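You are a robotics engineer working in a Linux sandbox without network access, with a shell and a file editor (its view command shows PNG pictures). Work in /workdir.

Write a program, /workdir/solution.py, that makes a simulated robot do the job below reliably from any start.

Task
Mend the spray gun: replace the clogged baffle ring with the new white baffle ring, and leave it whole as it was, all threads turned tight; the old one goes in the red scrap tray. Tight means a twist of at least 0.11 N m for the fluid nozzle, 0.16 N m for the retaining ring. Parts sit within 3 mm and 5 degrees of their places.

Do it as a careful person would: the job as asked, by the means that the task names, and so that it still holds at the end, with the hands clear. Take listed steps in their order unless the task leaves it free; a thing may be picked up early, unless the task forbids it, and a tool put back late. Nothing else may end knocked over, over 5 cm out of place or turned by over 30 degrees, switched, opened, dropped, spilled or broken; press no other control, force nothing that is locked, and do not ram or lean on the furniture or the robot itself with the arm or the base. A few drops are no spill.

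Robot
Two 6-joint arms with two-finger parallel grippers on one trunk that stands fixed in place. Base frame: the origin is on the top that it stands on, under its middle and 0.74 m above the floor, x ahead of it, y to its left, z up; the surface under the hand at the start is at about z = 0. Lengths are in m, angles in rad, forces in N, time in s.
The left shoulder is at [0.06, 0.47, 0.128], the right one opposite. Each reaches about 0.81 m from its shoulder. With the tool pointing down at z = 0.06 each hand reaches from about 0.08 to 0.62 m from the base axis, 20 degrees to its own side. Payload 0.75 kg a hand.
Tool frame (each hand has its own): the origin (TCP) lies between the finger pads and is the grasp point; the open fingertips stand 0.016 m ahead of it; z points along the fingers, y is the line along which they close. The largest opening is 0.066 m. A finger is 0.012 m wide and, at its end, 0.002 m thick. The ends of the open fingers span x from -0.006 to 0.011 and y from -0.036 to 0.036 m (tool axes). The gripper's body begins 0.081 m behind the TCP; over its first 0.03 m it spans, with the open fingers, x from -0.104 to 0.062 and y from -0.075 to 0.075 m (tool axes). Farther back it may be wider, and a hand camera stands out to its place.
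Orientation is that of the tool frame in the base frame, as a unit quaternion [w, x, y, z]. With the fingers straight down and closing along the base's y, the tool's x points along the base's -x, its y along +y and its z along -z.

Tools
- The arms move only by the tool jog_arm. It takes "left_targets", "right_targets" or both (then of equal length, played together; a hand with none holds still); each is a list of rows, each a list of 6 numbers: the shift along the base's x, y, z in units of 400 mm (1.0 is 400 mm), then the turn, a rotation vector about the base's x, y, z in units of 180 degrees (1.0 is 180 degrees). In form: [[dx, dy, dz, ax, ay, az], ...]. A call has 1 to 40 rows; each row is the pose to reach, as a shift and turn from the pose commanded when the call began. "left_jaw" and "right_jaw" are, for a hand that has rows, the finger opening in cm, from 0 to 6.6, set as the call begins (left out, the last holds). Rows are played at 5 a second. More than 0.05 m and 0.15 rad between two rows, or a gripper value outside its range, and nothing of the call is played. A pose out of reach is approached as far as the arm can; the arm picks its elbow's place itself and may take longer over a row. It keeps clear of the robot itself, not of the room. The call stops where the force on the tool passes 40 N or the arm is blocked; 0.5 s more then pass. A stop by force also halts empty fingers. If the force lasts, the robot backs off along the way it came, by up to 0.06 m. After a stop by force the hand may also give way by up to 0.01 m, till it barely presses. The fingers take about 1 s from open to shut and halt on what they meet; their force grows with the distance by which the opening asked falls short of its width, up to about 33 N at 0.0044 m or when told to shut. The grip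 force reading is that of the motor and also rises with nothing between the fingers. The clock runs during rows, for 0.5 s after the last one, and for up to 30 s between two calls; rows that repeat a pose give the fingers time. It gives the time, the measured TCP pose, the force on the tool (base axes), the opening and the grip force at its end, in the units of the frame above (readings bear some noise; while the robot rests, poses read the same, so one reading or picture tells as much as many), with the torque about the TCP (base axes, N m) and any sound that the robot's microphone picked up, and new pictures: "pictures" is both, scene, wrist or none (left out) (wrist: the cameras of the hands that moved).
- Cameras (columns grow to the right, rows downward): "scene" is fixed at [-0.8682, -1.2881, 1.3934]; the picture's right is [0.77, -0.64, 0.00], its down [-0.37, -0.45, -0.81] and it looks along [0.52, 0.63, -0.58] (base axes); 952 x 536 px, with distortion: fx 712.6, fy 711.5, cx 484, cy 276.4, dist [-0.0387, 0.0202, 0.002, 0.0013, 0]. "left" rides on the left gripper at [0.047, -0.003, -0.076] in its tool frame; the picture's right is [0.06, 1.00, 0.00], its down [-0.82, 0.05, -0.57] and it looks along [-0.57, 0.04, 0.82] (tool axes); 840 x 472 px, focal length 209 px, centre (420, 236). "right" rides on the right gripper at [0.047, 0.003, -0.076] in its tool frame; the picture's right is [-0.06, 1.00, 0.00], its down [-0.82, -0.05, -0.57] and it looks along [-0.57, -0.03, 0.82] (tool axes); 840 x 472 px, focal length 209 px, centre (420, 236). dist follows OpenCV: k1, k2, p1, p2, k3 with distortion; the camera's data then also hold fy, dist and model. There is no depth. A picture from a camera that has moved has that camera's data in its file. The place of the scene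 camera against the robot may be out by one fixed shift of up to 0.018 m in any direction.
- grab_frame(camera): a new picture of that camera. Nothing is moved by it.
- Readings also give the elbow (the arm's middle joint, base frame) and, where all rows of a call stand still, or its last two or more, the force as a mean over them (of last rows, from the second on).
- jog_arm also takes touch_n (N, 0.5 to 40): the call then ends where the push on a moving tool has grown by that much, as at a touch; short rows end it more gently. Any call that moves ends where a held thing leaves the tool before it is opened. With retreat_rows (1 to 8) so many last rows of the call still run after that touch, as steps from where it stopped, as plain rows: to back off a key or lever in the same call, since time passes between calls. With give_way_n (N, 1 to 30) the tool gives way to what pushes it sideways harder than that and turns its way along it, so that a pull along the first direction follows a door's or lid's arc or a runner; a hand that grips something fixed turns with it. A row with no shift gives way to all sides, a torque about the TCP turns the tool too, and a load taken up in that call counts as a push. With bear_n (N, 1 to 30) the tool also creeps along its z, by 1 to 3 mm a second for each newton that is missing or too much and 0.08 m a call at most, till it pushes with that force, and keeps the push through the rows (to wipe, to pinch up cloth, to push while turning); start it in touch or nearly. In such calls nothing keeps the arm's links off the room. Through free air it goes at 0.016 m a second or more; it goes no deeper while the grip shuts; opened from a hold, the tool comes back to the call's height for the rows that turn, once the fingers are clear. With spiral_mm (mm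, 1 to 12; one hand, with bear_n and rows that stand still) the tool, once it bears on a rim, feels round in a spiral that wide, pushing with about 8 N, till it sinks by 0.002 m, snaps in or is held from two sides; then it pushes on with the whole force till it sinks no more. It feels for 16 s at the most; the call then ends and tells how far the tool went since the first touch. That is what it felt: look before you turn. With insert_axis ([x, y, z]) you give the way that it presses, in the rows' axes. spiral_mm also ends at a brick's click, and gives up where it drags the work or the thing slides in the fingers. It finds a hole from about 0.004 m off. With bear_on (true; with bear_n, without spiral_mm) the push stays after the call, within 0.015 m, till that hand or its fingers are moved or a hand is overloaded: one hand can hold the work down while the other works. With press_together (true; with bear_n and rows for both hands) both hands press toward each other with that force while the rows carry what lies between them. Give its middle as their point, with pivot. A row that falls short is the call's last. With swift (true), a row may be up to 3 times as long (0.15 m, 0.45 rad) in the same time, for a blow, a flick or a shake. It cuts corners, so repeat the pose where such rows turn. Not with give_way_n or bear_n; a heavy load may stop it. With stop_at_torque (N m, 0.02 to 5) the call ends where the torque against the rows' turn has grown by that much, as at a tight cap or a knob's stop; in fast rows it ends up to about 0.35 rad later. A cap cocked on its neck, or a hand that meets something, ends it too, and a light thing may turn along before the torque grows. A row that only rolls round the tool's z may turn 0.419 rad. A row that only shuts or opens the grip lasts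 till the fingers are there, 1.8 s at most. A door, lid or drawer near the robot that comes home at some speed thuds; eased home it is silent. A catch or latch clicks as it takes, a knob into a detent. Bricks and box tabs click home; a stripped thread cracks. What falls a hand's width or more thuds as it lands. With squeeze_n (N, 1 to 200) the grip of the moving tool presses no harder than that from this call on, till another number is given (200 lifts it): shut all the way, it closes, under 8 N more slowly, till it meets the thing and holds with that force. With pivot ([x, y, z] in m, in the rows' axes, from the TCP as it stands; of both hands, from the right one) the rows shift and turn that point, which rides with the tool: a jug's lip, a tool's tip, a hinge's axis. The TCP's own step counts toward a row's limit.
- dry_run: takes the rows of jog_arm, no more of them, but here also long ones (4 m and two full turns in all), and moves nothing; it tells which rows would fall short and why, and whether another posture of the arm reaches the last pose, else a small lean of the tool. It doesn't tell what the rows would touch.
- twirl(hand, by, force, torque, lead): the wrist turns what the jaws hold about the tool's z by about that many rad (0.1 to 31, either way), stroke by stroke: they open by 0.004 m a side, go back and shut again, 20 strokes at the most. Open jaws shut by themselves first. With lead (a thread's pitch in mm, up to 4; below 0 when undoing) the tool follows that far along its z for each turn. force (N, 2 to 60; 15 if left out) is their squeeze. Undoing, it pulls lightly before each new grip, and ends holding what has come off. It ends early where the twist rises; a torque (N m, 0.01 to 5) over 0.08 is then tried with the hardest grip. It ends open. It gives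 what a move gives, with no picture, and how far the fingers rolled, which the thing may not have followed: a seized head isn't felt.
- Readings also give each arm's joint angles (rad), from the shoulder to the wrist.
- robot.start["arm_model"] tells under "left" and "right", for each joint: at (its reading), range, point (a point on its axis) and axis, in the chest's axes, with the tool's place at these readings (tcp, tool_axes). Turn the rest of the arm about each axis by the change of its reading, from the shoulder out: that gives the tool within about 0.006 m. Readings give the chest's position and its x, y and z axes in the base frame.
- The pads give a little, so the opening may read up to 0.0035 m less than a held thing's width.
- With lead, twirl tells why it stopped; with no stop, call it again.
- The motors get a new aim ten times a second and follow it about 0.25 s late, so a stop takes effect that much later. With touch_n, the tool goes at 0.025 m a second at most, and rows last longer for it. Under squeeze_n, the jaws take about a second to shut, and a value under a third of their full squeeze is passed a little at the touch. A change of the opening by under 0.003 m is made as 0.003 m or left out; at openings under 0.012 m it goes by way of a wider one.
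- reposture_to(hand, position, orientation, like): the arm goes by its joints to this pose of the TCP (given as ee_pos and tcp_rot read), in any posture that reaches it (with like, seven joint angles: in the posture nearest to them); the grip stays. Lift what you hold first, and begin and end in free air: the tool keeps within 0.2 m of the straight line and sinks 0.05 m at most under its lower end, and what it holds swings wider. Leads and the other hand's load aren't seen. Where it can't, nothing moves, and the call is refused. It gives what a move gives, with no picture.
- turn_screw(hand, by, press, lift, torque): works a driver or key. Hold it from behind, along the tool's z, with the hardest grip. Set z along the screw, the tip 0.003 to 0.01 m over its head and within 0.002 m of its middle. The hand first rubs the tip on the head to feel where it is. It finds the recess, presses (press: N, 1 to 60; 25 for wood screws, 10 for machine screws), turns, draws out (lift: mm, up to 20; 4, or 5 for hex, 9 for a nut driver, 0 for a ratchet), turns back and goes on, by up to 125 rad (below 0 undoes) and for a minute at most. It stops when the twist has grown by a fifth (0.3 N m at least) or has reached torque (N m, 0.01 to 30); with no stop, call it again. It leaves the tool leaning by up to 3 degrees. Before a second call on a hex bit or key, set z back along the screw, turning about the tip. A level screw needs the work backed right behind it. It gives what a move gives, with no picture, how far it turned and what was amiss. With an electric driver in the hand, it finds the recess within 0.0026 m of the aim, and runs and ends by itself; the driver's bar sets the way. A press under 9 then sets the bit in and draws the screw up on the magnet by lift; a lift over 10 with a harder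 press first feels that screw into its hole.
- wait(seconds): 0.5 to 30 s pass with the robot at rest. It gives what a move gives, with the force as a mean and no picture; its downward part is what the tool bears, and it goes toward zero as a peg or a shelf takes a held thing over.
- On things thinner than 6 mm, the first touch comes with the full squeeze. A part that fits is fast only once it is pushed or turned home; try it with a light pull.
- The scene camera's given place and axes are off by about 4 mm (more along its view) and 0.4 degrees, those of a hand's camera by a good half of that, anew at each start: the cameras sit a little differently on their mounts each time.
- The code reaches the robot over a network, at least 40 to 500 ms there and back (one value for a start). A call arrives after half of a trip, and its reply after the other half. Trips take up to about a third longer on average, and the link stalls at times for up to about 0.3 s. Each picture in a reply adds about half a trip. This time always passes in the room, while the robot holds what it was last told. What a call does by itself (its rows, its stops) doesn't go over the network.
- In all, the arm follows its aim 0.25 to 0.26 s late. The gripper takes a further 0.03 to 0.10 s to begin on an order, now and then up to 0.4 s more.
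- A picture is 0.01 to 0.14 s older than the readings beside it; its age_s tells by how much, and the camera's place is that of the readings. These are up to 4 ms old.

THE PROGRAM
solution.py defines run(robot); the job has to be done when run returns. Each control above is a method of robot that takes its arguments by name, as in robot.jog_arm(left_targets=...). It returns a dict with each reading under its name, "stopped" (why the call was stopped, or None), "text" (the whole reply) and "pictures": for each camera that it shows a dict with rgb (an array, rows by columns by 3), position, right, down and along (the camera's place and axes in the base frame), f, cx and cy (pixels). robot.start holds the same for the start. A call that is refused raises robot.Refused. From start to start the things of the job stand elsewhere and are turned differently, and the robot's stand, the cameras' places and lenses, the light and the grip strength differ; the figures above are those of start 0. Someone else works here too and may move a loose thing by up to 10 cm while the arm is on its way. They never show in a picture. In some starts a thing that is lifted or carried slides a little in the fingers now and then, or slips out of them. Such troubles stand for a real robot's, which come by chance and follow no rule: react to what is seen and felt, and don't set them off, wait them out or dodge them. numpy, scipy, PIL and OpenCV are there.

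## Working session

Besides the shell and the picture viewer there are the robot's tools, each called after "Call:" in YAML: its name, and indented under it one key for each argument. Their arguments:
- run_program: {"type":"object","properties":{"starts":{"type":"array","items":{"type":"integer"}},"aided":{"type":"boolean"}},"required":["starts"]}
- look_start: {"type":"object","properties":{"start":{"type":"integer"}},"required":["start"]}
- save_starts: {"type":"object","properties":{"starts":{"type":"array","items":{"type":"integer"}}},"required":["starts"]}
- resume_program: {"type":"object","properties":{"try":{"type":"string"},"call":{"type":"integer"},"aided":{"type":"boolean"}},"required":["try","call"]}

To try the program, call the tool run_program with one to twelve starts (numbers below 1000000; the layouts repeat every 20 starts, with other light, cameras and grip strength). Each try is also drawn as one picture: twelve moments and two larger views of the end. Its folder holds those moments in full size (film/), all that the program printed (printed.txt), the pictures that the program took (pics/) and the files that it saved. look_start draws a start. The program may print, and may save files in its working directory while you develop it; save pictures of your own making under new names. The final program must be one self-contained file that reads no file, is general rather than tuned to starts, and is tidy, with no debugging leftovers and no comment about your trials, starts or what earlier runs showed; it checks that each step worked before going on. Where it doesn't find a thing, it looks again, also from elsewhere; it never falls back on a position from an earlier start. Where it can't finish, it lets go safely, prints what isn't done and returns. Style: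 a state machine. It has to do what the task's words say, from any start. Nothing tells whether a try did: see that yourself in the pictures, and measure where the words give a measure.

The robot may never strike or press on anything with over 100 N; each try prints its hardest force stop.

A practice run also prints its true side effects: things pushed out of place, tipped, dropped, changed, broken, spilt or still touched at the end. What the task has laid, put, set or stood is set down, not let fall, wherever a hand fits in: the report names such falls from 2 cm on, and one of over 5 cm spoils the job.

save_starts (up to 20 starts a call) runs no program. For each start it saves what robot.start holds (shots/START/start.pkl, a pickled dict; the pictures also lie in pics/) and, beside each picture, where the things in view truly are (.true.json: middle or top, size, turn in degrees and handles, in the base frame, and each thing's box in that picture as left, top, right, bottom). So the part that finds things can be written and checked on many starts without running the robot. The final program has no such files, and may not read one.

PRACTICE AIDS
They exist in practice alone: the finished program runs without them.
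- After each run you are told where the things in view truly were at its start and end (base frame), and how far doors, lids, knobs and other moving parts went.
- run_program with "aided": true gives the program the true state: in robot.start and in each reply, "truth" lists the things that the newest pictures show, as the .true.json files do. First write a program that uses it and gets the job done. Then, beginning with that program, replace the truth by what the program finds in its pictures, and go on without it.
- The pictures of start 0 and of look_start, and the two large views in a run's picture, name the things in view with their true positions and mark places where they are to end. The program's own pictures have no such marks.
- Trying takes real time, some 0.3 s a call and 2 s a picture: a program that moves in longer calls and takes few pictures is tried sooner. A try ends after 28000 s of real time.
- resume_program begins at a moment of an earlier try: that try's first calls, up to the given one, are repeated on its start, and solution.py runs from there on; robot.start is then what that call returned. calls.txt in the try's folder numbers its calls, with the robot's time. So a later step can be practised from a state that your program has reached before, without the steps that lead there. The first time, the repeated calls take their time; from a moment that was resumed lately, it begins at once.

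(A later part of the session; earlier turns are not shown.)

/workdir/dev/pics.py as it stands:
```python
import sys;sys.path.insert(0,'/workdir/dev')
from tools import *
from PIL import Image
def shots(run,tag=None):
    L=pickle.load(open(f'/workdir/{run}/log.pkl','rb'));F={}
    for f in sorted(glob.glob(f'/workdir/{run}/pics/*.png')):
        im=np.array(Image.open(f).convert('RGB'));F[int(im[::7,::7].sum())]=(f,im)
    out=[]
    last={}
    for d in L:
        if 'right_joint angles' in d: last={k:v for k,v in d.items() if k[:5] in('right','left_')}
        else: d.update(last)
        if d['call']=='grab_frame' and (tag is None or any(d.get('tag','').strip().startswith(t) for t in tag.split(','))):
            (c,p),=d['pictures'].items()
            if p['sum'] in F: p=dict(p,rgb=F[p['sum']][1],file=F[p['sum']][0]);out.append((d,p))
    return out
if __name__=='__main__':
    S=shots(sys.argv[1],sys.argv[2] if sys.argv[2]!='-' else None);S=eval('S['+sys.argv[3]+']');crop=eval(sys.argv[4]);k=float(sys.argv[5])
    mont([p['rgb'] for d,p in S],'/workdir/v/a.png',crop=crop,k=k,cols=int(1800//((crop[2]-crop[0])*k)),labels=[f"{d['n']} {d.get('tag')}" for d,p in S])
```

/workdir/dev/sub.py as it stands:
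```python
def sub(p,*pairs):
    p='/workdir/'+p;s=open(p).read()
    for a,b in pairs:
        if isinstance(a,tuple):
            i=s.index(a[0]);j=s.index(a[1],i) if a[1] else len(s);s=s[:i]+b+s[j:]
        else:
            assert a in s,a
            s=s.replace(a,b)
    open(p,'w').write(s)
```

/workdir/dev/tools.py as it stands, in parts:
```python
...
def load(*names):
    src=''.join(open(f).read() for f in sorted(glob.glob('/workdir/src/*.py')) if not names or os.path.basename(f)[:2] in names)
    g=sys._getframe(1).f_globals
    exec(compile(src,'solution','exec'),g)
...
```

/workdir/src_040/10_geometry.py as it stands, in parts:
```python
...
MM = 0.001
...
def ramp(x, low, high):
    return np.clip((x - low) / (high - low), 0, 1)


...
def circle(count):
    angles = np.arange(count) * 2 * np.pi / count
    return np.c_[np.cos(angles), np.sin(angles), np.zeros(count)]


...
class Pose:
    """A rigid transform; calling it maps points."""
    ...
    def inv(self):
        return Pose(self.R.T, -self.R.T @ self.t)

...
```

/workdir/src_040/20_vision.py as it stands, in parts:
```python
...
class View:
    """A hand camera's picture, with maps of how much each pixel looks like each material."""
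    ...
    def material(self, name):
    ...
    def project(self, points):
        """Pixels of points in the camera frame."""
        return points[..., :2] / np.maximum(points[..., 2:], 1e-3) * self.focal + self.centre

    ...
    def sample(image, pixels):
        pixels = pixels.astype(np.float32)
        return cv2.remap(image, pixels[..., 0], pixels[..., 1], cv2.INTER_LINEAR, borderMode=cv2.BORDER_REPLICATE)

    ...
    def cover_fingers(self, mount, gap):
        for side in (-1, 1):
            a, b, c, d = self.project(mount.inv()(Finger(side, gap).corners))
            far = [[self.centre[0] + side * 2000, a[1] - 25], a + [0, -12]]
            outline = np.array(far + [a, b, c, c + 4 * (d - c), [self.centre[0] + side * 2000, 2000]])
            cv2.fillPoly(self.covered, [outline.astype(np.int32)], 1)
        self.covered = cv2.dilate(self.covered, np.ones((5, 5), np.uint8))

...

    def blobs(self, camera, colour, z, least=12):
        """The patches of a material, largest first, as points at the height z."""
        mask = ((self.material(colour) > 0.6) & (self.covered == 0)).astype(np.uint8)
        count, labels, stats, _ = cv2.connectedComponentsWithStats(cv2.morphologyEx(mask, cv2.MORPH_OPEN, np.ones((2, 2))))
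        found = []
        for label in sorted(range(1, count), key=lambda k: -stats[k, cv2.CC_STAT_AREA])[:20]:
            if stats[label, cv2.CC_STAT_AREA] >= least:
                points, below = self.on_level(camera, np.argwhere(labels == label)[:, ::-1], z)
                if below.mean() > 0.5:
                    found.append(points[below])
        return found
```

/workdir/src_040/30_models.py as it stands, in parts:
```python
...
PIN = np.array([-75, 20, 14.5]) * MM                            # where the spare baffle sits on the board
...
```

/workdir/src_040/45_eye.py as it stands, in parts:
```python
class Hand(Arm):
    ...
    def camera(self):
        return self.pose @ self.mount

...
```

View /workdir/v/a.png

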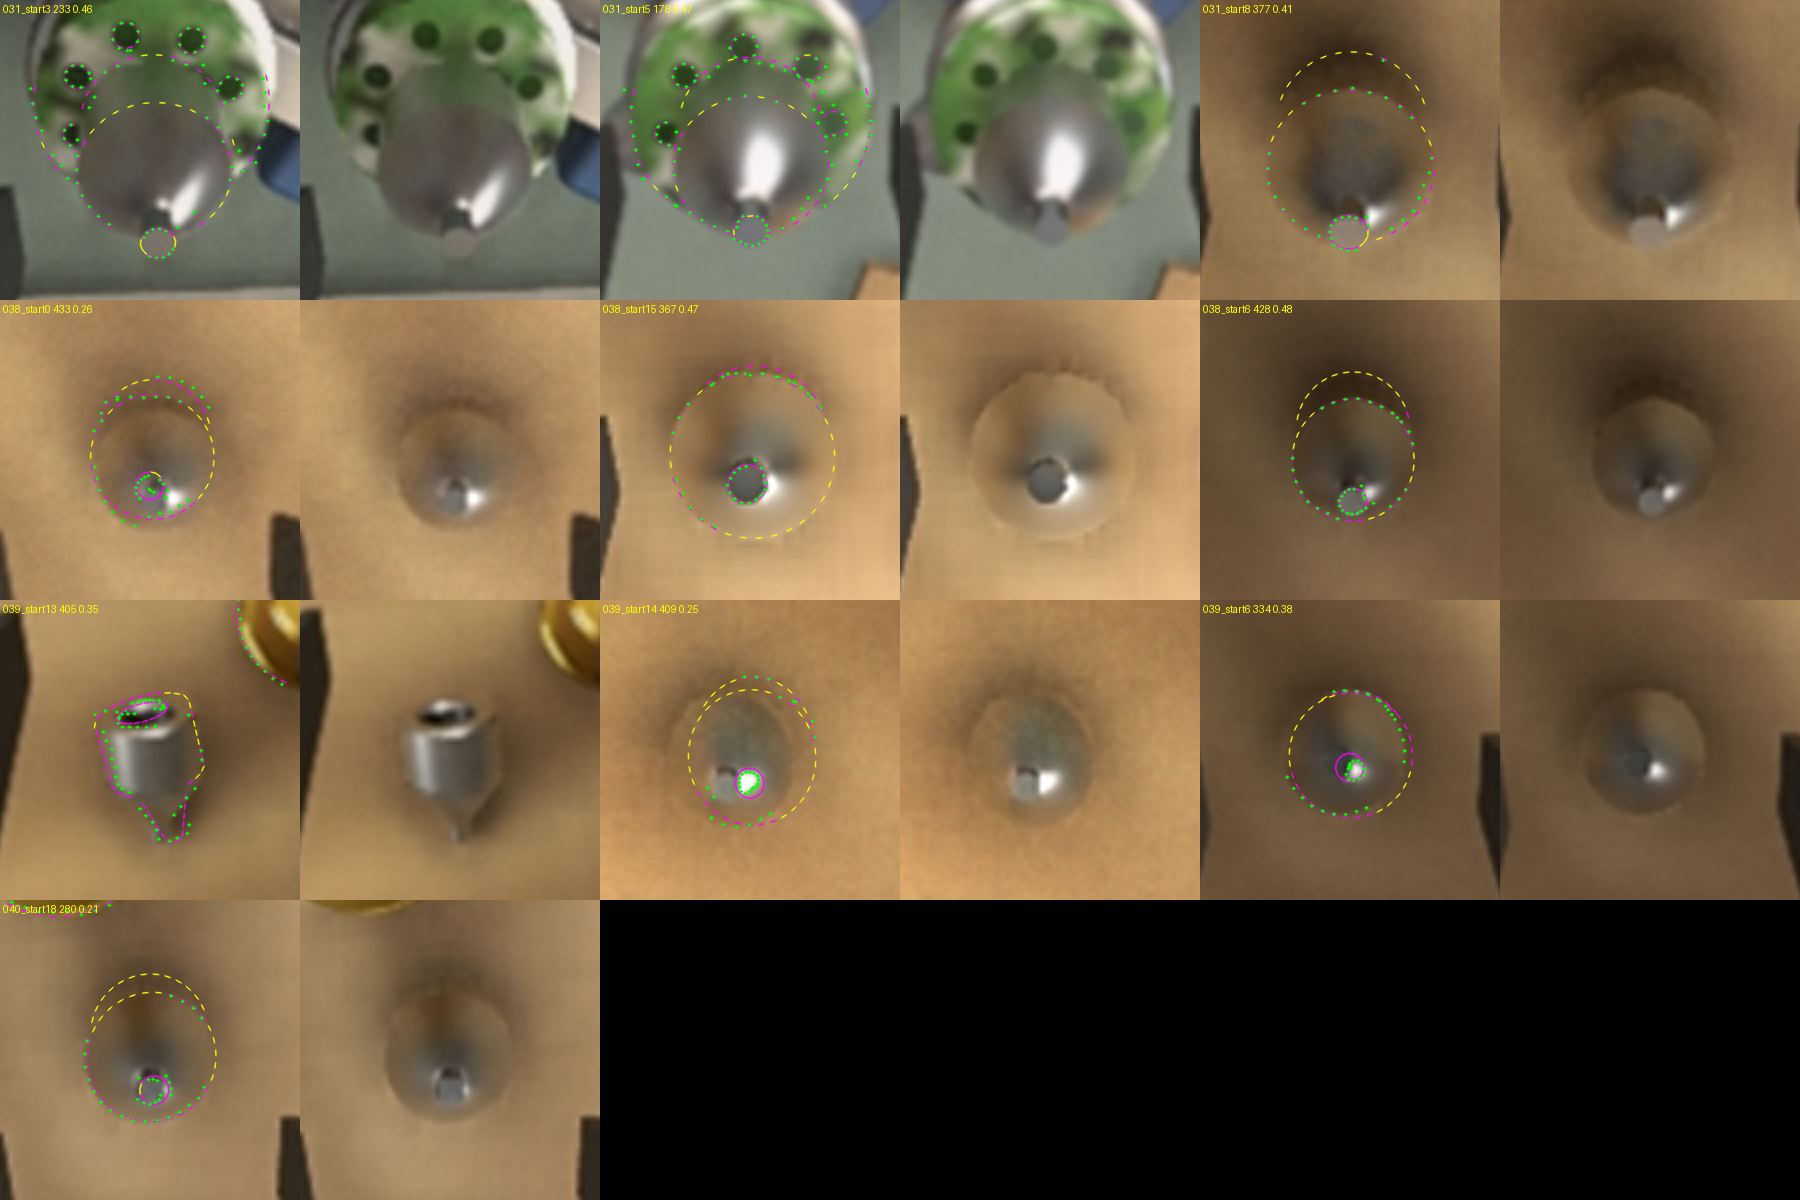

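```bash
cd /workdir; python3 - <<'E'
import sys;sys.path.insert(0,'dev')
from sub import sub
sub('src/20_vision.py',
('''    def blobs(self, camera,''','''    def island(self, camera, point):
        """How clearly something else than wood lies at a point, with wood all round it (0 to 1)."""
        core, shore = (self.project(camera.inv()(point + circle(24) * radius))[None] for radius in (2 * MM, 16 * MM))
        free = self.sample(self.covered, shore) == 0
        around = (self.sample(self.material('wood'), shore) * free).sum() / (free.sum() + 1)
        return ramp(around, 0.55, 0.8) * ramp(around - self.sample(self.material('wood'), core).mean(), 0.25, 0.55)

    def blobs(self, camera,'''))
E
cat > dev/isl.py <<'E'
import sys;sys.path.insert(0,'/workdir/dev')
from pics import *
load('10','20','30')
rng=np.random.default_rng(0)
for pat in sys.argv[1:]:
  for r in sorted(glob.glob(f'/workdir/runs/{pat}*')):
    A=[];N=[]
    for d,p in shots(r[9:]):
        if 'fit' not in d or d['held'] or d['fit'][1][2]>.12: continue
        B={n:Pose(R,t) for n,R,t in d['bodies']}
        if 'BOARD' not in B or 'NOZZLE' not in B or d.get('focus')!='NOZZLE': continue
        W=Pose(*d['fit'][:2]);M=Pose(*d['fit'][2:]);v=View(p);v.cover_fingers(M,d['gap'])
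        A.append([v.island(W@M,B['NOZZLE']([0,0,z*MM])) for z in(15,18,21)])
        for _ in range(60):
            q=B['BOARD']([rng.uniform(-.11,.11),rng.uniform(-.06,.06),.026])
            if min(np.linalg.norm((q-o)[:2]) for o in [b.t for n,b in B.items() if n!='BOARD']+[B['BOARD'](PIN)])>.026: N.append(v.island(W@M,q))
    if A: print(r[14:],len(A),'min',np.min(A,0).round(1),'mean',np.mean(A,0).round(1),'false',len(N),(np.array(N)>.3).sum())
E
python3 dev/isl.py 031 038 039 040
```

```text
031_start1 5 min [0.9 1.  0.9] mean [1. 1. 1.] false 187 6
031_start10 1 min [1. 1. 1.] mean [1. 1. 1.] false 34 1
031_start11 5 min [0.9 0.8 1. ] mean [1. 1. 1.] false 197 8
031_start3 5 min [1. 1. 1.] mean [1. 1. 1.] false 209 9
031_start5 5 min [1. 1. 1.] mean [1. 1. 1.] false 189 5
031_start8 5 min [1. 1. 1.] mean [1. 1. 1.] false 193 9
038_start0 10 min [0.  0.1 0.5] mean [0.8 0.9 1. ] false 393 12
038_start10 5 min [0.9 0.8 1. ] mean [1. 1. 1.] false 195 8
038_start12 5 min [0.2 0.4 0.9] mean [0.6 0.7 1. ] false 200 10
038_start15 5 min [0. 0. 0.] mean [0.8 0.8 0.8] false 214 10
038_start6 5 min [0.6 0.8 0.9] mean [0.7 1.  1. ] false 206 9
038_start7 5 min [1. 1. 1.] mean [1. 1. 1.] false 197 5
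039_start13 14 min [0. 0. 0.] mean [0.9 0.8 0.7] false 581 25
039_start14 7 min [0. 0. 0.] mean [0.7 0.7 0.7] false 283 8
039_start15 5 min [0. 0. 0.] mean [0.8 0.8 0.8] false 195 8
039_start6 5 min [0.3 0.5 0.9] mean [0.7 0.9 1. ] false 190 8
040_start16 5 min [1. 1. 1.] mean [1. 1. 1.] false 206 7
040_start17 5 min [0.7 0.6 1. ] mean [0.9 0.9 1. ] false 199 5
040_start18 6 min [0.  0.6 1. ] mean [0.6 0.9 1. ] false 254 2
040_start19 5 min [0.7 0.8 1. ] mean [0.9 1.  1. ] false 199 9
040_start22 5 min [1.  0.8 1. ] mean [1. 1. 1.] false 187 9
040_start24 5 min [1. 1. 1.] mean [1. 1. 1.] false 185 2
040_start29 5 min [0.7 0.7 1. ] mean [0.9 0.9 1. ] false 208 3
040_start33 5 min [0.9 1.  1. ] mean [0.9 1.  1. ] false 201 9
```

```bash
cd /workdir; ls; wc -l src/*; cat dev/b.sh
```

```text
__pycache__
dev
pics
runs
shots
solution.py
src
src_031
src_037
src_040
start0
v
  313 src/10_geometry.py
  230 src/20_vision.py
  108 src/30_models.py
  184 src/40_arm.py
  103 src/45_eye.py
  364 src/50_shop.py
  466 src/60_job.py
 1768 total
#!/bin/bash
# b.sh [RUN CALL] [extra python]
cd /workdir; cat src/[1-6]* dev/h2.py > solution.py
if [ -n "$2" ]; then python3 -c "
import pickle,glob
m=pickle.load(open(glob.glob('runs/$1*/marks.pkl')[0],'rb'));print('STATE=',($2,m[$2]))" >> solution.py; shift; shift; fi
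echo "$1" >> solution.py; python3 -m py_compile solution.py
```

```bash
cd /workdir; cat src/10_geometry.py src/20_vision.py
```

```text
import collections
import itertools

import cv2
import numpy as np
from scipy.spatial import ConvexHull
from scipy.spatial.transform import Rotation

MM = 0.001
DEG = np.pi / 180
UP = np.array([0.0, 0.0, 1.0])
HEADINGS = np.arange(0, 360, 15) * DEG


# ---------------------------------------------------------------- geometry

def rot(vector):
    return Rotation.from_rotvec(vector).as_matrix()


def rotvec(matrix):
    return Rotation.from_matrix(matrix).as_rotvec()


def unit(vector):
    return vector / (np.linalg.norm(vector, axis=-1, keepdims=True) + 1e-12)


def ramp(x, low, high):
    return np.clip((x - low) / (high - low), 0, 1)


def wrap(angle, period=2 * np.pi):
    return (angle + period / 2) % period - period / 2


def circle(count):
    angles = np.arange(count) * 2 * np.pi / count
    return np.c_[np.cos(angles), np.sin(angles), np.zeros(count)]


def downward(heading, lean=0.0):
    """Tool orientation with the fingers down, swung forward by `lean`, turned about the vertical."""
    return rot(UP * heading) @ rot([0, -lean, 0]) @ np.diag([-1.0, 1.0, -1.0])


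class Pose:
    """A rigid transform; calling it maps points."""

    def __init__(self, R=None, t=(0, 0, 0)):
        self.R = np.eye(3) if R is None else np.array(R, float)
        self.t = np.array(t, float)

    @staticmethod
    def upright(x, y, z=0.0, yaw=0.0):
        return Pose(rot(UP * yaw), [x, y, z])

    def __matmul__(self, other):
        return Pose(self.R @ other.R, self.R @ other.t + self.t)

    def __call__(self, points):
        return np.asarray(points) @ self.R.T + self.t

    def inv(self):
        return Pose(self.R.T, -self.R.T @ self.t)

    def shifted(self, shift):
        return Pose(self.R, self.t + shift)

    def nudged(self, twist):
        """Turned about its own origin by twist[:3], shifted by twist[3:]."""
        return Pose(rot(twist[:3]) @ self.R, self.t + twist[3:])

    def twist_from(self, other):
        return np.r_[rotvec(self.R @ other.R.T), self.t - other.t]

    @property
    def yaw(self):
        return np.arctan2(-self.R[0, 1], self.R[1, 1])

    @property
    def tilt(self):
        return np.arccos(np.clip(self.R[2, 2], -1, 1))


# ------------------------------------------------------------------ solids
# A solid gives points on its outline as seen from an eye (with their tangents and a point
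# inside), and tells which other points it hides. Sizes are given in millimetres.

class Box:
    """A box with rounded edges."""

    def __init__(self, x, y, z, colour=None, radius=0.0, spacing=6.0):
        self.low, self.high = np.sort([x, y, z], axis=1).T * MM
        self.colour, self.radius = colour, radius * MM
        self.middle = (self.low + self.high) / 2
        self.hull = np.array(list(itertools.product(*zip(self.low, self.high))))
        half = (self.high - self.low) / 2 - self.radius
        points, tangents, across = [], [], []
        for axis in range(3):
            count = int(2 * half[axis] / (spacing * MM))
            first, second = np.eye(3)[(axis + 1) % 3], np.eye(3)[(axis + 2) % 3]
            for a, b in [(1, 1), (1, -1), (-1, 1), (-1, -1)]:
                for along in (np.arange(count) + 0.5) / max(count, 1) * 2 - 1:
                    points.append(self.middle + half * (np.eye(3)[axis] * along + a * first + b * second))
                    tangents.append(np.eye(3)[axis])
                    across.append([a * first, b * second])
        self.points, self.tangents, self.across = map(np.array, (points, tangents, across))

    def outline(self, eye):
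        view = np.einsum('nij,nj->ni', self.across, eye - self.points)
        sine = np.minimum(self.radius / (np.linalg.norm(view, axis=1, keepdims=True) + 1e-9), 1)
        view = unit(view)
        side = np.sign(view[:, :1] - view[:, 1:]) * view[:, ::-1] * [-1, 1]
        normal = sine * view + np.sqrt(1 - sine ** 2) * side
        seen = normal.min(axis=1) >= 0
        points = self.points + self.radius * np.einsum('ni,nij->nj', normal, self.across)
        return points[seen], self.tangents[seen], np.tile(self.middle, (seen.sum(), 1))

    def hides(self, eye, points):
        ray = points - eye + 1e-9
        grow = 0.8 * MM - 0.3 * self.radius
        a, b = (self.low - grow - eye) / ray, (self.high + grow - eye) / ray
        return blocks(ray, np.minimum(a, b).max(axis=1), np.maximum(a, b).min(axis=1))


class Basin(Box):
    """A box that is open at the top."""

    def hides(self, eye, points):
        return np.zeros(len(points), bool)


class Drum:
    """A cylinder about the z axis. `rims` names what of it gives a dependable edge: the far or near
    half of its top rim, the rim of a bore, the near half of its bottom rim, its sides."""

    def __init__(self, radius, z, colour=None, rims='far near', count=48):
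        self.radius, (self.bottom, self.top) = radius * MM, np.array(z) * MM
        self.colour, self.rims = colour, rims.split()
        self.out = circle(count)
        self.hull = np.vstack([self.out * self.radius + UP * z for z in (self.bottom, self.top)])

    def outline(self, eye):
        facing = self.out @ eye > self.radius
        parts = []
        for name, z, seen, inside in [('far', self.top, ~facing, 0), ('near', self.top, facing, 0),
                                      ('bore', self.top, facing | ~facing, 2), ('bottom', self.bottom, facing, 0)]:
            if name in self.rims:
                rim = self.out[seen] * self.radius
                parts.append((rim + UP * z, np.cross(UP, self.out[seen]), rim * inside + UP * z))
        distance = np.hypot(eye[0], eye[1])
        if 'sides' in self.rims and distance > 1.3 * self.radius:
            heights = np.arange(self.bottom + 2 * MM, self.top - MM, 3 * MM)[:, None] * UP
            for sign in (-1, 1):
                angle = np.arctan2(eye[1], eye[0]) + sign * np.arccos(self.radius / distance)
                foot = self.radius * np.array([np.cos(angle), np.sin(angle), 0])
                parts.append((foot + heights, np.tile(UP, (len(heights), 1)), heights))
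        return tuple(np.vstack(column) for column in zip(*parts))

    def hides(self, eye, points):
        ray = points - eye + 1e-9
        grow = 0.6 * MM
        a, b = (ray[:, :2] ** 2).sum(axis=1), ray[:, :2] @ eye[:2]
        square = b * b - a * (eye[:2] @ eye[:2] - (self.radius + grow) ** 2)
        root = np.sqrt(np.maximum(square, 0))
        low, high = (self.bottom - grow - eye[2]) / ray[:, 2], (self.top + grow - eye[2]) / ray[:, 2]
        return (square > 0) & blocks(ray, np.maximum((-b - root) / a, np.minimum(low, high)),
                                     np.minimum((-b + root) / a, np.maximum(low, high)))


class Holes:
    """Eight dark holes in a circle on a level face."""

    colour = 'hole'

    def __init__(self, pitch, radius, z):
        self.middles = np.repeat(circle(8) * pitch + UP * z, 8, axis=0) * MM
        self.hull = self.middles + np.tile(circle(8), (8, 1)) * radius * MM

    def outline(self, eye):
        return self.hull, np.cross(UP, unit(self.hull - self.middles)), self.middles

    def hides(self, eye, points):
        return np.zeros(len(points), bool)


class Convex:
    """The convex hull of some corners."""

    def __init__(self, corners):
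        self.hull = np.array(corners) * MM
        self.middle = self.hull.mean(axis=0)
        self.planes = np.unique(ConvexHull(self.hull).equations.round(9), axis=0)

    def hides(self, eye, points):
        ray = points - eye
        slope = ray @ self.planes[:, :3].T + 1e-12
        crossing = (0.6 * MM - self.planes @ np.r_[eye, 1]) / slope
        return blocks(ray, np.where(slope < 0, crossing, -9).max(axis=1), np.where(slope > 0, crossing, 9).min(axis=1))


class Turned:
    """A body of revolution that gives its outer outline from any side. It is made of convex pieces,
    each a list of (radius, z)."""

    def __init__(self, colour, *pieces):
        self.colour = colour
        self.pieces = [Convex(np.vstack([circle(24) * radius + UP * z for radius, z in piece])) for piece in pieces]
        self.hull = np.vstack([piece.hull for piece in self.pieces])

    def outline(self, eye):
        parts = []
        for piece in self.pieces:
            rays, (along, *across) = piece.hull - eye, np.linalg.svd([piece.middle - eye])[2]
            flat = rays @ np.transpose(across) / (rays @ along)[:, None] * np.linalg.norm(piece.middle - eye)
            order = cv2.convexHull(np.float32(flat / MM), returnPoints=False)[:, 0]
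            order = np.r_[order, order[0]]
            lengths = np.r_[0, np.cumsum(np.linalg.norm(np.diff(flat[order], axis=0), axis=1))]
            place = np.interp(np.arange(0, lengths[-1], 1.8 * MM), lengths, np.arange(len(order)))
            first, second = piece.hull[order[place.astype(int)]], piece.hull[order[place.astype(int) + 1]]
            points = first + (place % 1)[:, None] * (second - first)
            free = ~np.any([other.hides(eye, 2 * points - eye) & (other is not piece) for other in self.pieces], axis=0)
            parts.append((points[free], unit(second - first)[free], np.tile(piece.middle, (free.sum(), 1))))
        return tuple(np.vstack(column) for column in zip(*parts))

    def hides(self, eye, points):
        return np.any([piece.hides(eye, points) for piece in self.pieces], axis=0)


class Wedge(Convex):
    """A block that tapers in x from its foot to its top; all its edges in sight count."""

    colour = 'metal'

    def __init__(self, foot, top, y, z):
        super().__init__([[a, b, height] for height, x in zip(z, (foot, top)) for a in x for b in y])
        corners = self.hull
        on = abs(np.c_[corners, np.ones(8)] @ self.planes.T) < 1e-7
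        points, tangents, faces = [], [], []
        for a, b in itertools.combinations(range(8), 2):
            edge = corners[b] - corners[a]
            if (on[a] & on[b]).sum() == 2 and np.linalg.norm(edge) > 4 * MM:
                for share in (0.2, 0.4, 0.6, 0.8):
                    points.append(corners[a] + share * edge)
                    tangents.append(unit(edge))
                    faces.append(on[a] & on[b])
        self.points, self.tangents, self.faces = map(np.array, (points, tangents, faces))

    def outline(self, eye):
        seen = (self.faces & (self.planes @ np.r_[eye, 1] > 0)).any(axis=1)
        return self.points[seen], self.tangents[seen], np.tile(self.middle, (seen.sum(), 1))


class Finger:
    """The three straight edges of a fingertip as the hand camera sees them, in the tool frame."""

    CORNERS = np.array([[14.9, 17.0, -20], [8.05, 0.4, 16.2], [-1.8, 0.0, 15.3], [-14.8, 3.6, -19.7]]) * MM
    colour = 'dark'

    def __init__(self, side, gap):
        self.corners = (self.CORNERS + [0, gap / 2, 0]) * [1, side, 1]

    def outline(self, eye):
        points, tangents = [], []
        for i, shares in enumerate([np.linspace(.1, .93, 14), np.linspace(.25, .75, 4), np.linspace(.07, .95, 14)]):
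            edge = self.corners[i + 1] - self.corners[i]
            points.append(self.corners[i] + shares[:, None] * edge)
            tangents.append(np.tile(unit(edge), (len(shares), 1)))
        points = np.vstack(points)
        return points, np.vstack(tangents), np.tile(self.corners.mean(axis=0), (len(points), 1))

    def hides(self, eye, points):
        return np.zeros(len(points), bool)


class Blind:
    """A solid that only hides others."""

    colour = None

    def __init__(self, solid):
        self.hides = solid.hides


def blocks(ray, enter, leave):
    return (enter < leave) & (leave > 0) & (enter < 1 - 2.5 * MM / np.linalg.norm(ray, axis=1))


class Body:
    """Solids at a pose. `slack` is how far a fit may expect it to be from its prior: turn (3), shift (3)."""

    def __init__(self, solids, pose, slack=(0,) * 6):
        self.solids, self.pose, self.slack = solids, pose, np.array(slack, float)
        self.prior = None
        self.support = self.edges = 0.0

    def seen(self, share, least):
        """Whether the last fit found enough of its outline."""
        return self.support > max(share * self.edges, least)

    def shadow(self):
        return Body([Blind(solid) for solid in self.solids], self.pose)


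def slack(tilt=0.0, yaw=0.0, xy=0.0, z=0.0):
    return np.array([tilt * DEG, tilt * DEG, yaw * DEG, xy * MM, xy * MM, z * MM])


def grid(reach, step):
    """All twists within a reach, a step apart."""
    axes = [np.arange(-round(r / s), round(r / s) + 1) * s if r else [0.0] for r, s in zip(reach, step)]
    return np.stack(np.meshgrid(*axes), axis=-1).reshape(-1, 6)


# ------------------------------------------------------------------ vision

COARSE, MEDIUM, FINE = [16, 12, 10, 8, 6, 4, 3, 2, 2], [8, 6, 4, 3, 2, 2], [3, 3, 2, 2]     # pixels, fit by fit


class View:
    """A hand camera's picture, with maps of how much each pixel looks like each material."""

    TABLE = (-0.05, -0.12)      # log(red / green), log(blue / green) of the bench top

    def __init__(self, picture):
        self.rgb = np.asarray(picture['rgb'])
        self.focal = np.array([picture['f'], picture.get('fy', picture['f'])])
        self.centre = np.array([picture['cx'], picture['cy']]) - 0.5
        if 'dist' in picture:
            matrix = np.array([[self.focal[0], 0, self.centre[0]], [0, self.focal[1], self.centre[1]], [0, 0, 1]])
            self.rgb = cv2.undistort(self.rgb, matrix, np.asarray(picture['dist'], float))
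        self.size = np.array(self.rgb.shape[1::-1])
        image = cv2.GaussianBlur(self.rgb.astype(np.float32), (0, 0), 0.6)
        self.glare = ramp(image[..., 2], 235, 250) * ramp(image[..., 2] - image[..., 0], 10, 30)     # washed-out blue
        red, blue = self.chroma(image)
        bench = ((abs(red - self.TABLE[0]) < 0.075) & (abs(blue - self.TABLE[1]) < 0.1)
                 & (image[..., 1] > 60) & (image[..., 1] < 235))
        if bench.mean() > 0.03:
            cast = [self.TABLE[0] - np.median(red[bench]), 0, self.TABLE[1] - np.median(blue[bench])]
            image *= np.exp(cast).astype(np.float32)
        self.image = image
        self.red, self.blue = self.chroma(image)
        self.maps = {}
        self.covered = np.zeros(self.rgb.shape[:2], np.uint8)

    @staticmethod
    def chroma(image):
        logs = np.log(image + 8)
        return logs[..., 0] - logs[..., 1], logs[..., 2] - logs[..., 1]

    def material(self, name):
        if name not in self.maps:
            red, blue, light = self.red, self.blue, self.image.max(axis=2)
            self.maps[name] = {
                'vice': lambda: ramp(blue, -0.02, 0.2) * ramp(red, -0.75, -0.45),
                'ring': lambda: np.maximum(ramp(-red, 0.25, 0.5) * ramp(blue, -0.15, 0.05), self.glare),
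                'brass': lambda: ramp(-blue, 0.25, 0.6) * ramp(red, -0.25, -0.05) * ramp(-blue - 1.5 * red, -0.1, 0.15),
                'wood': lambda: ramp(red - blue, 0.15, 0.42) * ramp(-red, -0.5, -0.35),
                'red': lambda: ramp(red, 0.15, 0.5) * ramp(blue + 0.5 * red, -0.1, 0.1),
                'paper': lambda: np.maximum(ramp(red, -0.01, 0.03) * ramp(light, 70, 100), ramp(light, 242, 250))
                * ramp(-red, -0.16, -0.12) * ramp(blue, -0.2, -0.15),
                'dark': lambda: ramp(-light, -110, -60),
            }[name]().astype(np.float32)
        return self.maps[name]

    def project(self, points):
        """Pixels of points in the camera frame."""
        return points[..., :2] / np.maximum(points[..., 2:], 1e-3) * self.focal + self.centre

    def on_level(self, camera, pixels, z):
        """Where the rays through the pixels meet the height z, and whether they go down to it."""
        pixels = np.atleast_2d(pixels)
        rays = np.c_[(pixels - self.centre) / self.focal, np.ones(len(pixels))] @ camera.R.T
        return camera.t + rays * ((z - camera.t[2]) / np.minimum(rays[:, 2:], -1e-3)), rays[:, 2] < -0.1

    @staticmethod
    def sample(image, pixels):
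        pixels = pixels.astype(np.float32)
        return cv2.remap(image, pixels[..., 0], pixels[..., 1], cv2.INTER_LINEAR, borderMode=cv2.BORDER_REPLICATE)

    def change(self, image, pixels, way):
        return self.sample(image, pixels - way) - self.sample(image, pixels + way)

    def cover_fingers(self, mount, gap):
        for side in (-1, 1):
            a, b, c, d = self.project(mount.inv()(Finger(side, gap).corners))
            far = [[self.centre[0] + side * 2000, a[1] - 25], a + [0, -12]]
            outline = np.array(far + [a, b, c, c + 4 * (d - c), [self.centre[0] + side * 2000, 2000]])
            cv2.fillPoly(self.covered, [outline.astype(np.int32)], 1)
        self.covered = cv2.dilate(self.covered, np.ones((5, 5), np.uint8))

    def paint(self, points, inside=1, edge=7):
        """Mask the edge of the outline of some points in the camera frame; mask its inside, clear it or leave it."""
        if points[:, 2].min() > 0.005:
            outline = cv2.convexHull(self.project(points).round().astype(np.int32))
            if inside is not None:
                cv2.fillConvexPoly(self.covered, outline, inside)
            cv2.polylines(self.covered, [outline], True, 1, edge)

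    def cover(self, camera, body):
        """Mask a body, all but a bore that is wide enough to look through."""
        place = camera.inv() @ body.pose
        self.paint(place(np.vstack([solid.hull for solid in body.solids])))
        for solid in body.solids:
            if isinstance(solid, Drum) and 'bore' in solid.rims and solid.radius > 10 * MM:
                self.paint(place(solid.out * solid.radius + UP * solid.top), 0)

    def find_edges(self, pixels, normals, colour, reach):
        """Along each outward normal: how far off the material ends, and how surely (0 to 1).
        Shiny metal has no colour of its own: any sharp step close by is taken for its edge."""
        steps = np.arange(-reach - 4, reach + 4.01, 0.5)
        lines = pixels[:, None] + steps[:, None] * normals[:, None]
        sideways = (normals[:, ::-1] * [-1, 1])[:, None]
        shade = sum(self.sample(self.image, lines + k * sideways) for k in (-1, 0, 1)) / 3
        inner = np.arange(8, len(steps) - 8)
        if colour == 'metal':
            drop = np.linalg.norm(shade[:, inner - 2] - shade[:, inner + 2], axis=2)
            drop = drop / (drop + 20) * (reach <= 4)
        elif colour == 'hole':
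            drop = np.maximum((shade[:, inner + 2] - shade[:, inner - 2]).sum(axis=2), 0)
            drop = drop / (drop + 35) * (reach <= 4)
        else:
            share = sum(self.sample(self.material(colour), lines + k * sideways) for k in (-1, 0, 1)) / 3
            drop = sum(share[:, inner - k] - share[:, inner + k] for k in (2, 3, 4)) / 3
        best = np.argmax(drop - 0.25 * (steps[inner] / reach) ** 2, axis=1)
        rows, window = np.arange(len(pixels)), np.arange(-5, 6)
        shade = shade[rows[:, None], inner[best][:, None] + window]
        step = shade[:, 1:3].mean(axis=1) - shade[:, -3:-1].mean(axis=1)
        slope = np.einsum('nkc,nc->nk', shade[:, :-2] - shade[:, 2:], unit(step))
        slope = np.maximum(slope - 0.4 * slope.max(axis=1, keepdims=True), 0) + 1e-9
        offsets = steps[inner[best]] + 0.5 * (slope @ window[1:-1]) / slope.sum(axis=1)
        return offsets, ramp(drop[rows, best], 0.2, 0.6) * ramp(np.linalg.norm(step, axis=1), 8, 35)

    def outlines(self, camera, bodies):
        """The outline points in sight, as (body, colour, points, pixels, outward normals)."""
        pieces = []
        for body in bodies:
            eye = body.pose.inv()(camera.t)
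            for solid in body.solids:
                if solid.colour:
                    points, tangents, inside = solid.outline(eye)
                    pieces.append((body, solid, body.pose(points), tangents @ body.pose.R.T, body.pose(inside)))
        if not pieces:
            return []
        points, tangents, inside = (np.vstack([piece[k] for piece in pieces]) for k in (2, 3, 4))
        owner = np.repeat(np.arange(len(pieces)), [len(piece[2]) for piece in pieces])
        to_camera = camera.inv()
        pixels = self.project(to_camera(points))
        normals = unit(self.project(to_camera(points + 1e-4 * tangents)) - pixels)[:, ::-1] * [-1, 1]
        normals *= np.sign(((pixels - self.project(to_camera(inside))) * normals).sum(axis=1))[:, None]
        seen = ((to_camera(points)[:, 2] > 0.02) & (pixels > 4).all(axis=1) & (pixels < self.size - 5).all(axis=1)
                & (abs((unit(points - camera.t) * tangents).sum(axis=1)) < 0.97))
        seen[seen] = self.covered[tuple(np.round(pixels[seen]).astype(int).T[::-1])] == 0
        for body in bodies:
            local = body.pose.inv()
            eye, others = local(camera.t), local(points)
            for solid in body.solids:
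                own = np.array([piece[0] is body and piece[1] is solid for piece in pieces])[owner]
                seen &= own | ~solid.hides(eye, others)
        chosen = [seen & (owner == k) for k in range(len(pieces))]
        return [(piece[0], piece[1].colour, points[c], pixels[c], normals[c])
                for piece, c in zip(pieces, chosen) if c.any()]

    def edginess(self, pixels, normals, colour, span):
        """How much the material seems to end at each pixel, across the given normals."""
        if colour == 'metal':
            across, along = (np.linalg.norm(self.change(self.image, pixels, span * way), axis=-1)
                             for way in (normals, normals[:, ::-1] * [-1, 1]))
            score = (across - along) / (across + along + 10 * span)
        elif colour == 'hole':
            rise = -self.change(self.image, pixels, span * normals).sum(axis=-1)
            score = rise / (abs(rise) + 35 * span)
        else:
            score = self.change(self.material(colour), pixels, (span + 0.5) * normals)
        return score * (self.sample(self.covered, pixels) == 0) * ((pixels > 0) & (pixels < self.size)).all(axis=-1)

    def search(self, camera, bodies, reach, step, others=(), span=1.0):
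        """The twist about the first body's origin that best lays the bodies' outlines on the
        picture's edges, and its score."""
        twists, origin = grid(reach, step), bodies[0].pose.t
        turns = Rotation.from_rotvec(twists[:, :3]).as_matrix()
        score, count = np.zeros(len(twists)), 10
        for owner, colour, points, _, normals in self.outlines(camera, [*bodies, *others]):
            if owner in bodies:
                moved = (points - origin) @ turns.transpose(0, 2, 1) + origin + twists[:, None, 3:]
                score += self.edginess(self.project(camera.inv()(moved)), normals, colour, span).sum(axis=1)
                count += len(points)
        score = score / count - 0.02 * ((twists / np.maximum(reach, 1e-9)) ** 2).sum(axis=1)
        return twists[score.argmax()], score.max()

    def fit(self, tool, mount, tool_slack, bodies, reaches, start=None):
        """Lay the bodies' outlines on the picture's edges by moving the tool and the bodies within
        their slack. Returns the tool's pose; updates each body's pose and support."""
        slacks = np.concatenate([tool_slack] + [body.slack for body in bodies])
        priors = [tool] + [body.prior or body.pose for body in bodies]
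        tool = start or tool
        for reach in reaches:
            camera = tool @ mount
            hessian, gradient = np.eye(len(slacks)), np.zeros(len(slacks))
            for body in bodies:
                body.support = body.edges = 0.0
            for body, colour, points, pixels, normals in self.outlines(camera, bodies):
                offsets, trust = self.find_edges(pixels, normals, colour, reach)
                body.support += (trust * (abs(offsets) < 1.2)).sum()
                body.edges += len(offsets)
                depth = camera.inv()(points)[:, 2:]
                pull = np.c_[normals * self.focal, -((pixels - self.centre) * normals).sum(axis=1)] / depth @ camera.R.T
                jacobian = np.zeros((len(points), len(slacks)))
                jacobian[:, :6] = -np.c_[np.cross(points - tool.t, pull), pull]
                column = 6 * (1 + bodies.index(body))
                jacobian[:, column:column + 6] = np.c_[np.cross(points - body.pose.t, pull), pull]
                jacobian *= slacks
                spread = max(0.5, reach / 3)
                weights = trust / (spread ** 2 + offsets ** 2)
                hessian += jacobian.T @ (jacobian * weights[:, None])
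                gradient += jacobian.T @ (weights * offsets)
            poses = [tool] + [body.pose for body in bodies]
            drift = np.concatenate([pose.twist_from(prior) for pose, prior in zip(poses, priors)])
            step = np.linalg.solve(hessian, gradient - drift / np.maximum(slacks, 1e-6) * (slacks > 0)) * slacks
            tool = tool.nudged(step[:6])
            for body, twist in zip(bodies, step[6:].reshape(-1, 6)):
                body.pose = body.pose.nudged(twist)
        return tool

    def island(self, camera, point):
        """How clearly something else than wood lies at a point, with wood all round it (0 to 1)."""
        core, shore = (self.project(camera.inv()(point + circle(24) * radius))[None] for radius in (2 * MM, 16 * MM))
        free = self.sample(self.covered, shore) == 0
        around = (self.sample(self.material('wood'), shore) * free).sum() / (free.sum() + 1)
        return ramp(around, 0.55, 0.8) * ramp(around - self.sample(self.material('wood'), core).mean(), 0.25, 0.55)

    def blobs(self, camera, colour, z, least=12):
        """The patches of a material, largest first, as points at the height z."""
        mask = ((self.material(colour) > 0.6) & (self.covered == 0)).astype(np.uint8)
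        count, labels, stats, _ = cv2.connectedComponentsWithStats(cv2.morphologyEx(mask, cv2.MORPH_OPEN, np.ones((2, 2))))
        found = []
        for label in sorted(range(1, count), key=lambda k: -stats[k, cv2.CC_STAT_AREA])[:20]:
            if stats[label, cv2.CC_STAT_AREA] >= least:
                points, below = self.on_level(camera, np.argwhere(labels == label)[:, ::-1], z)
                if below.mean() > 0.5:
                    found.append(points[below])
        return found
```

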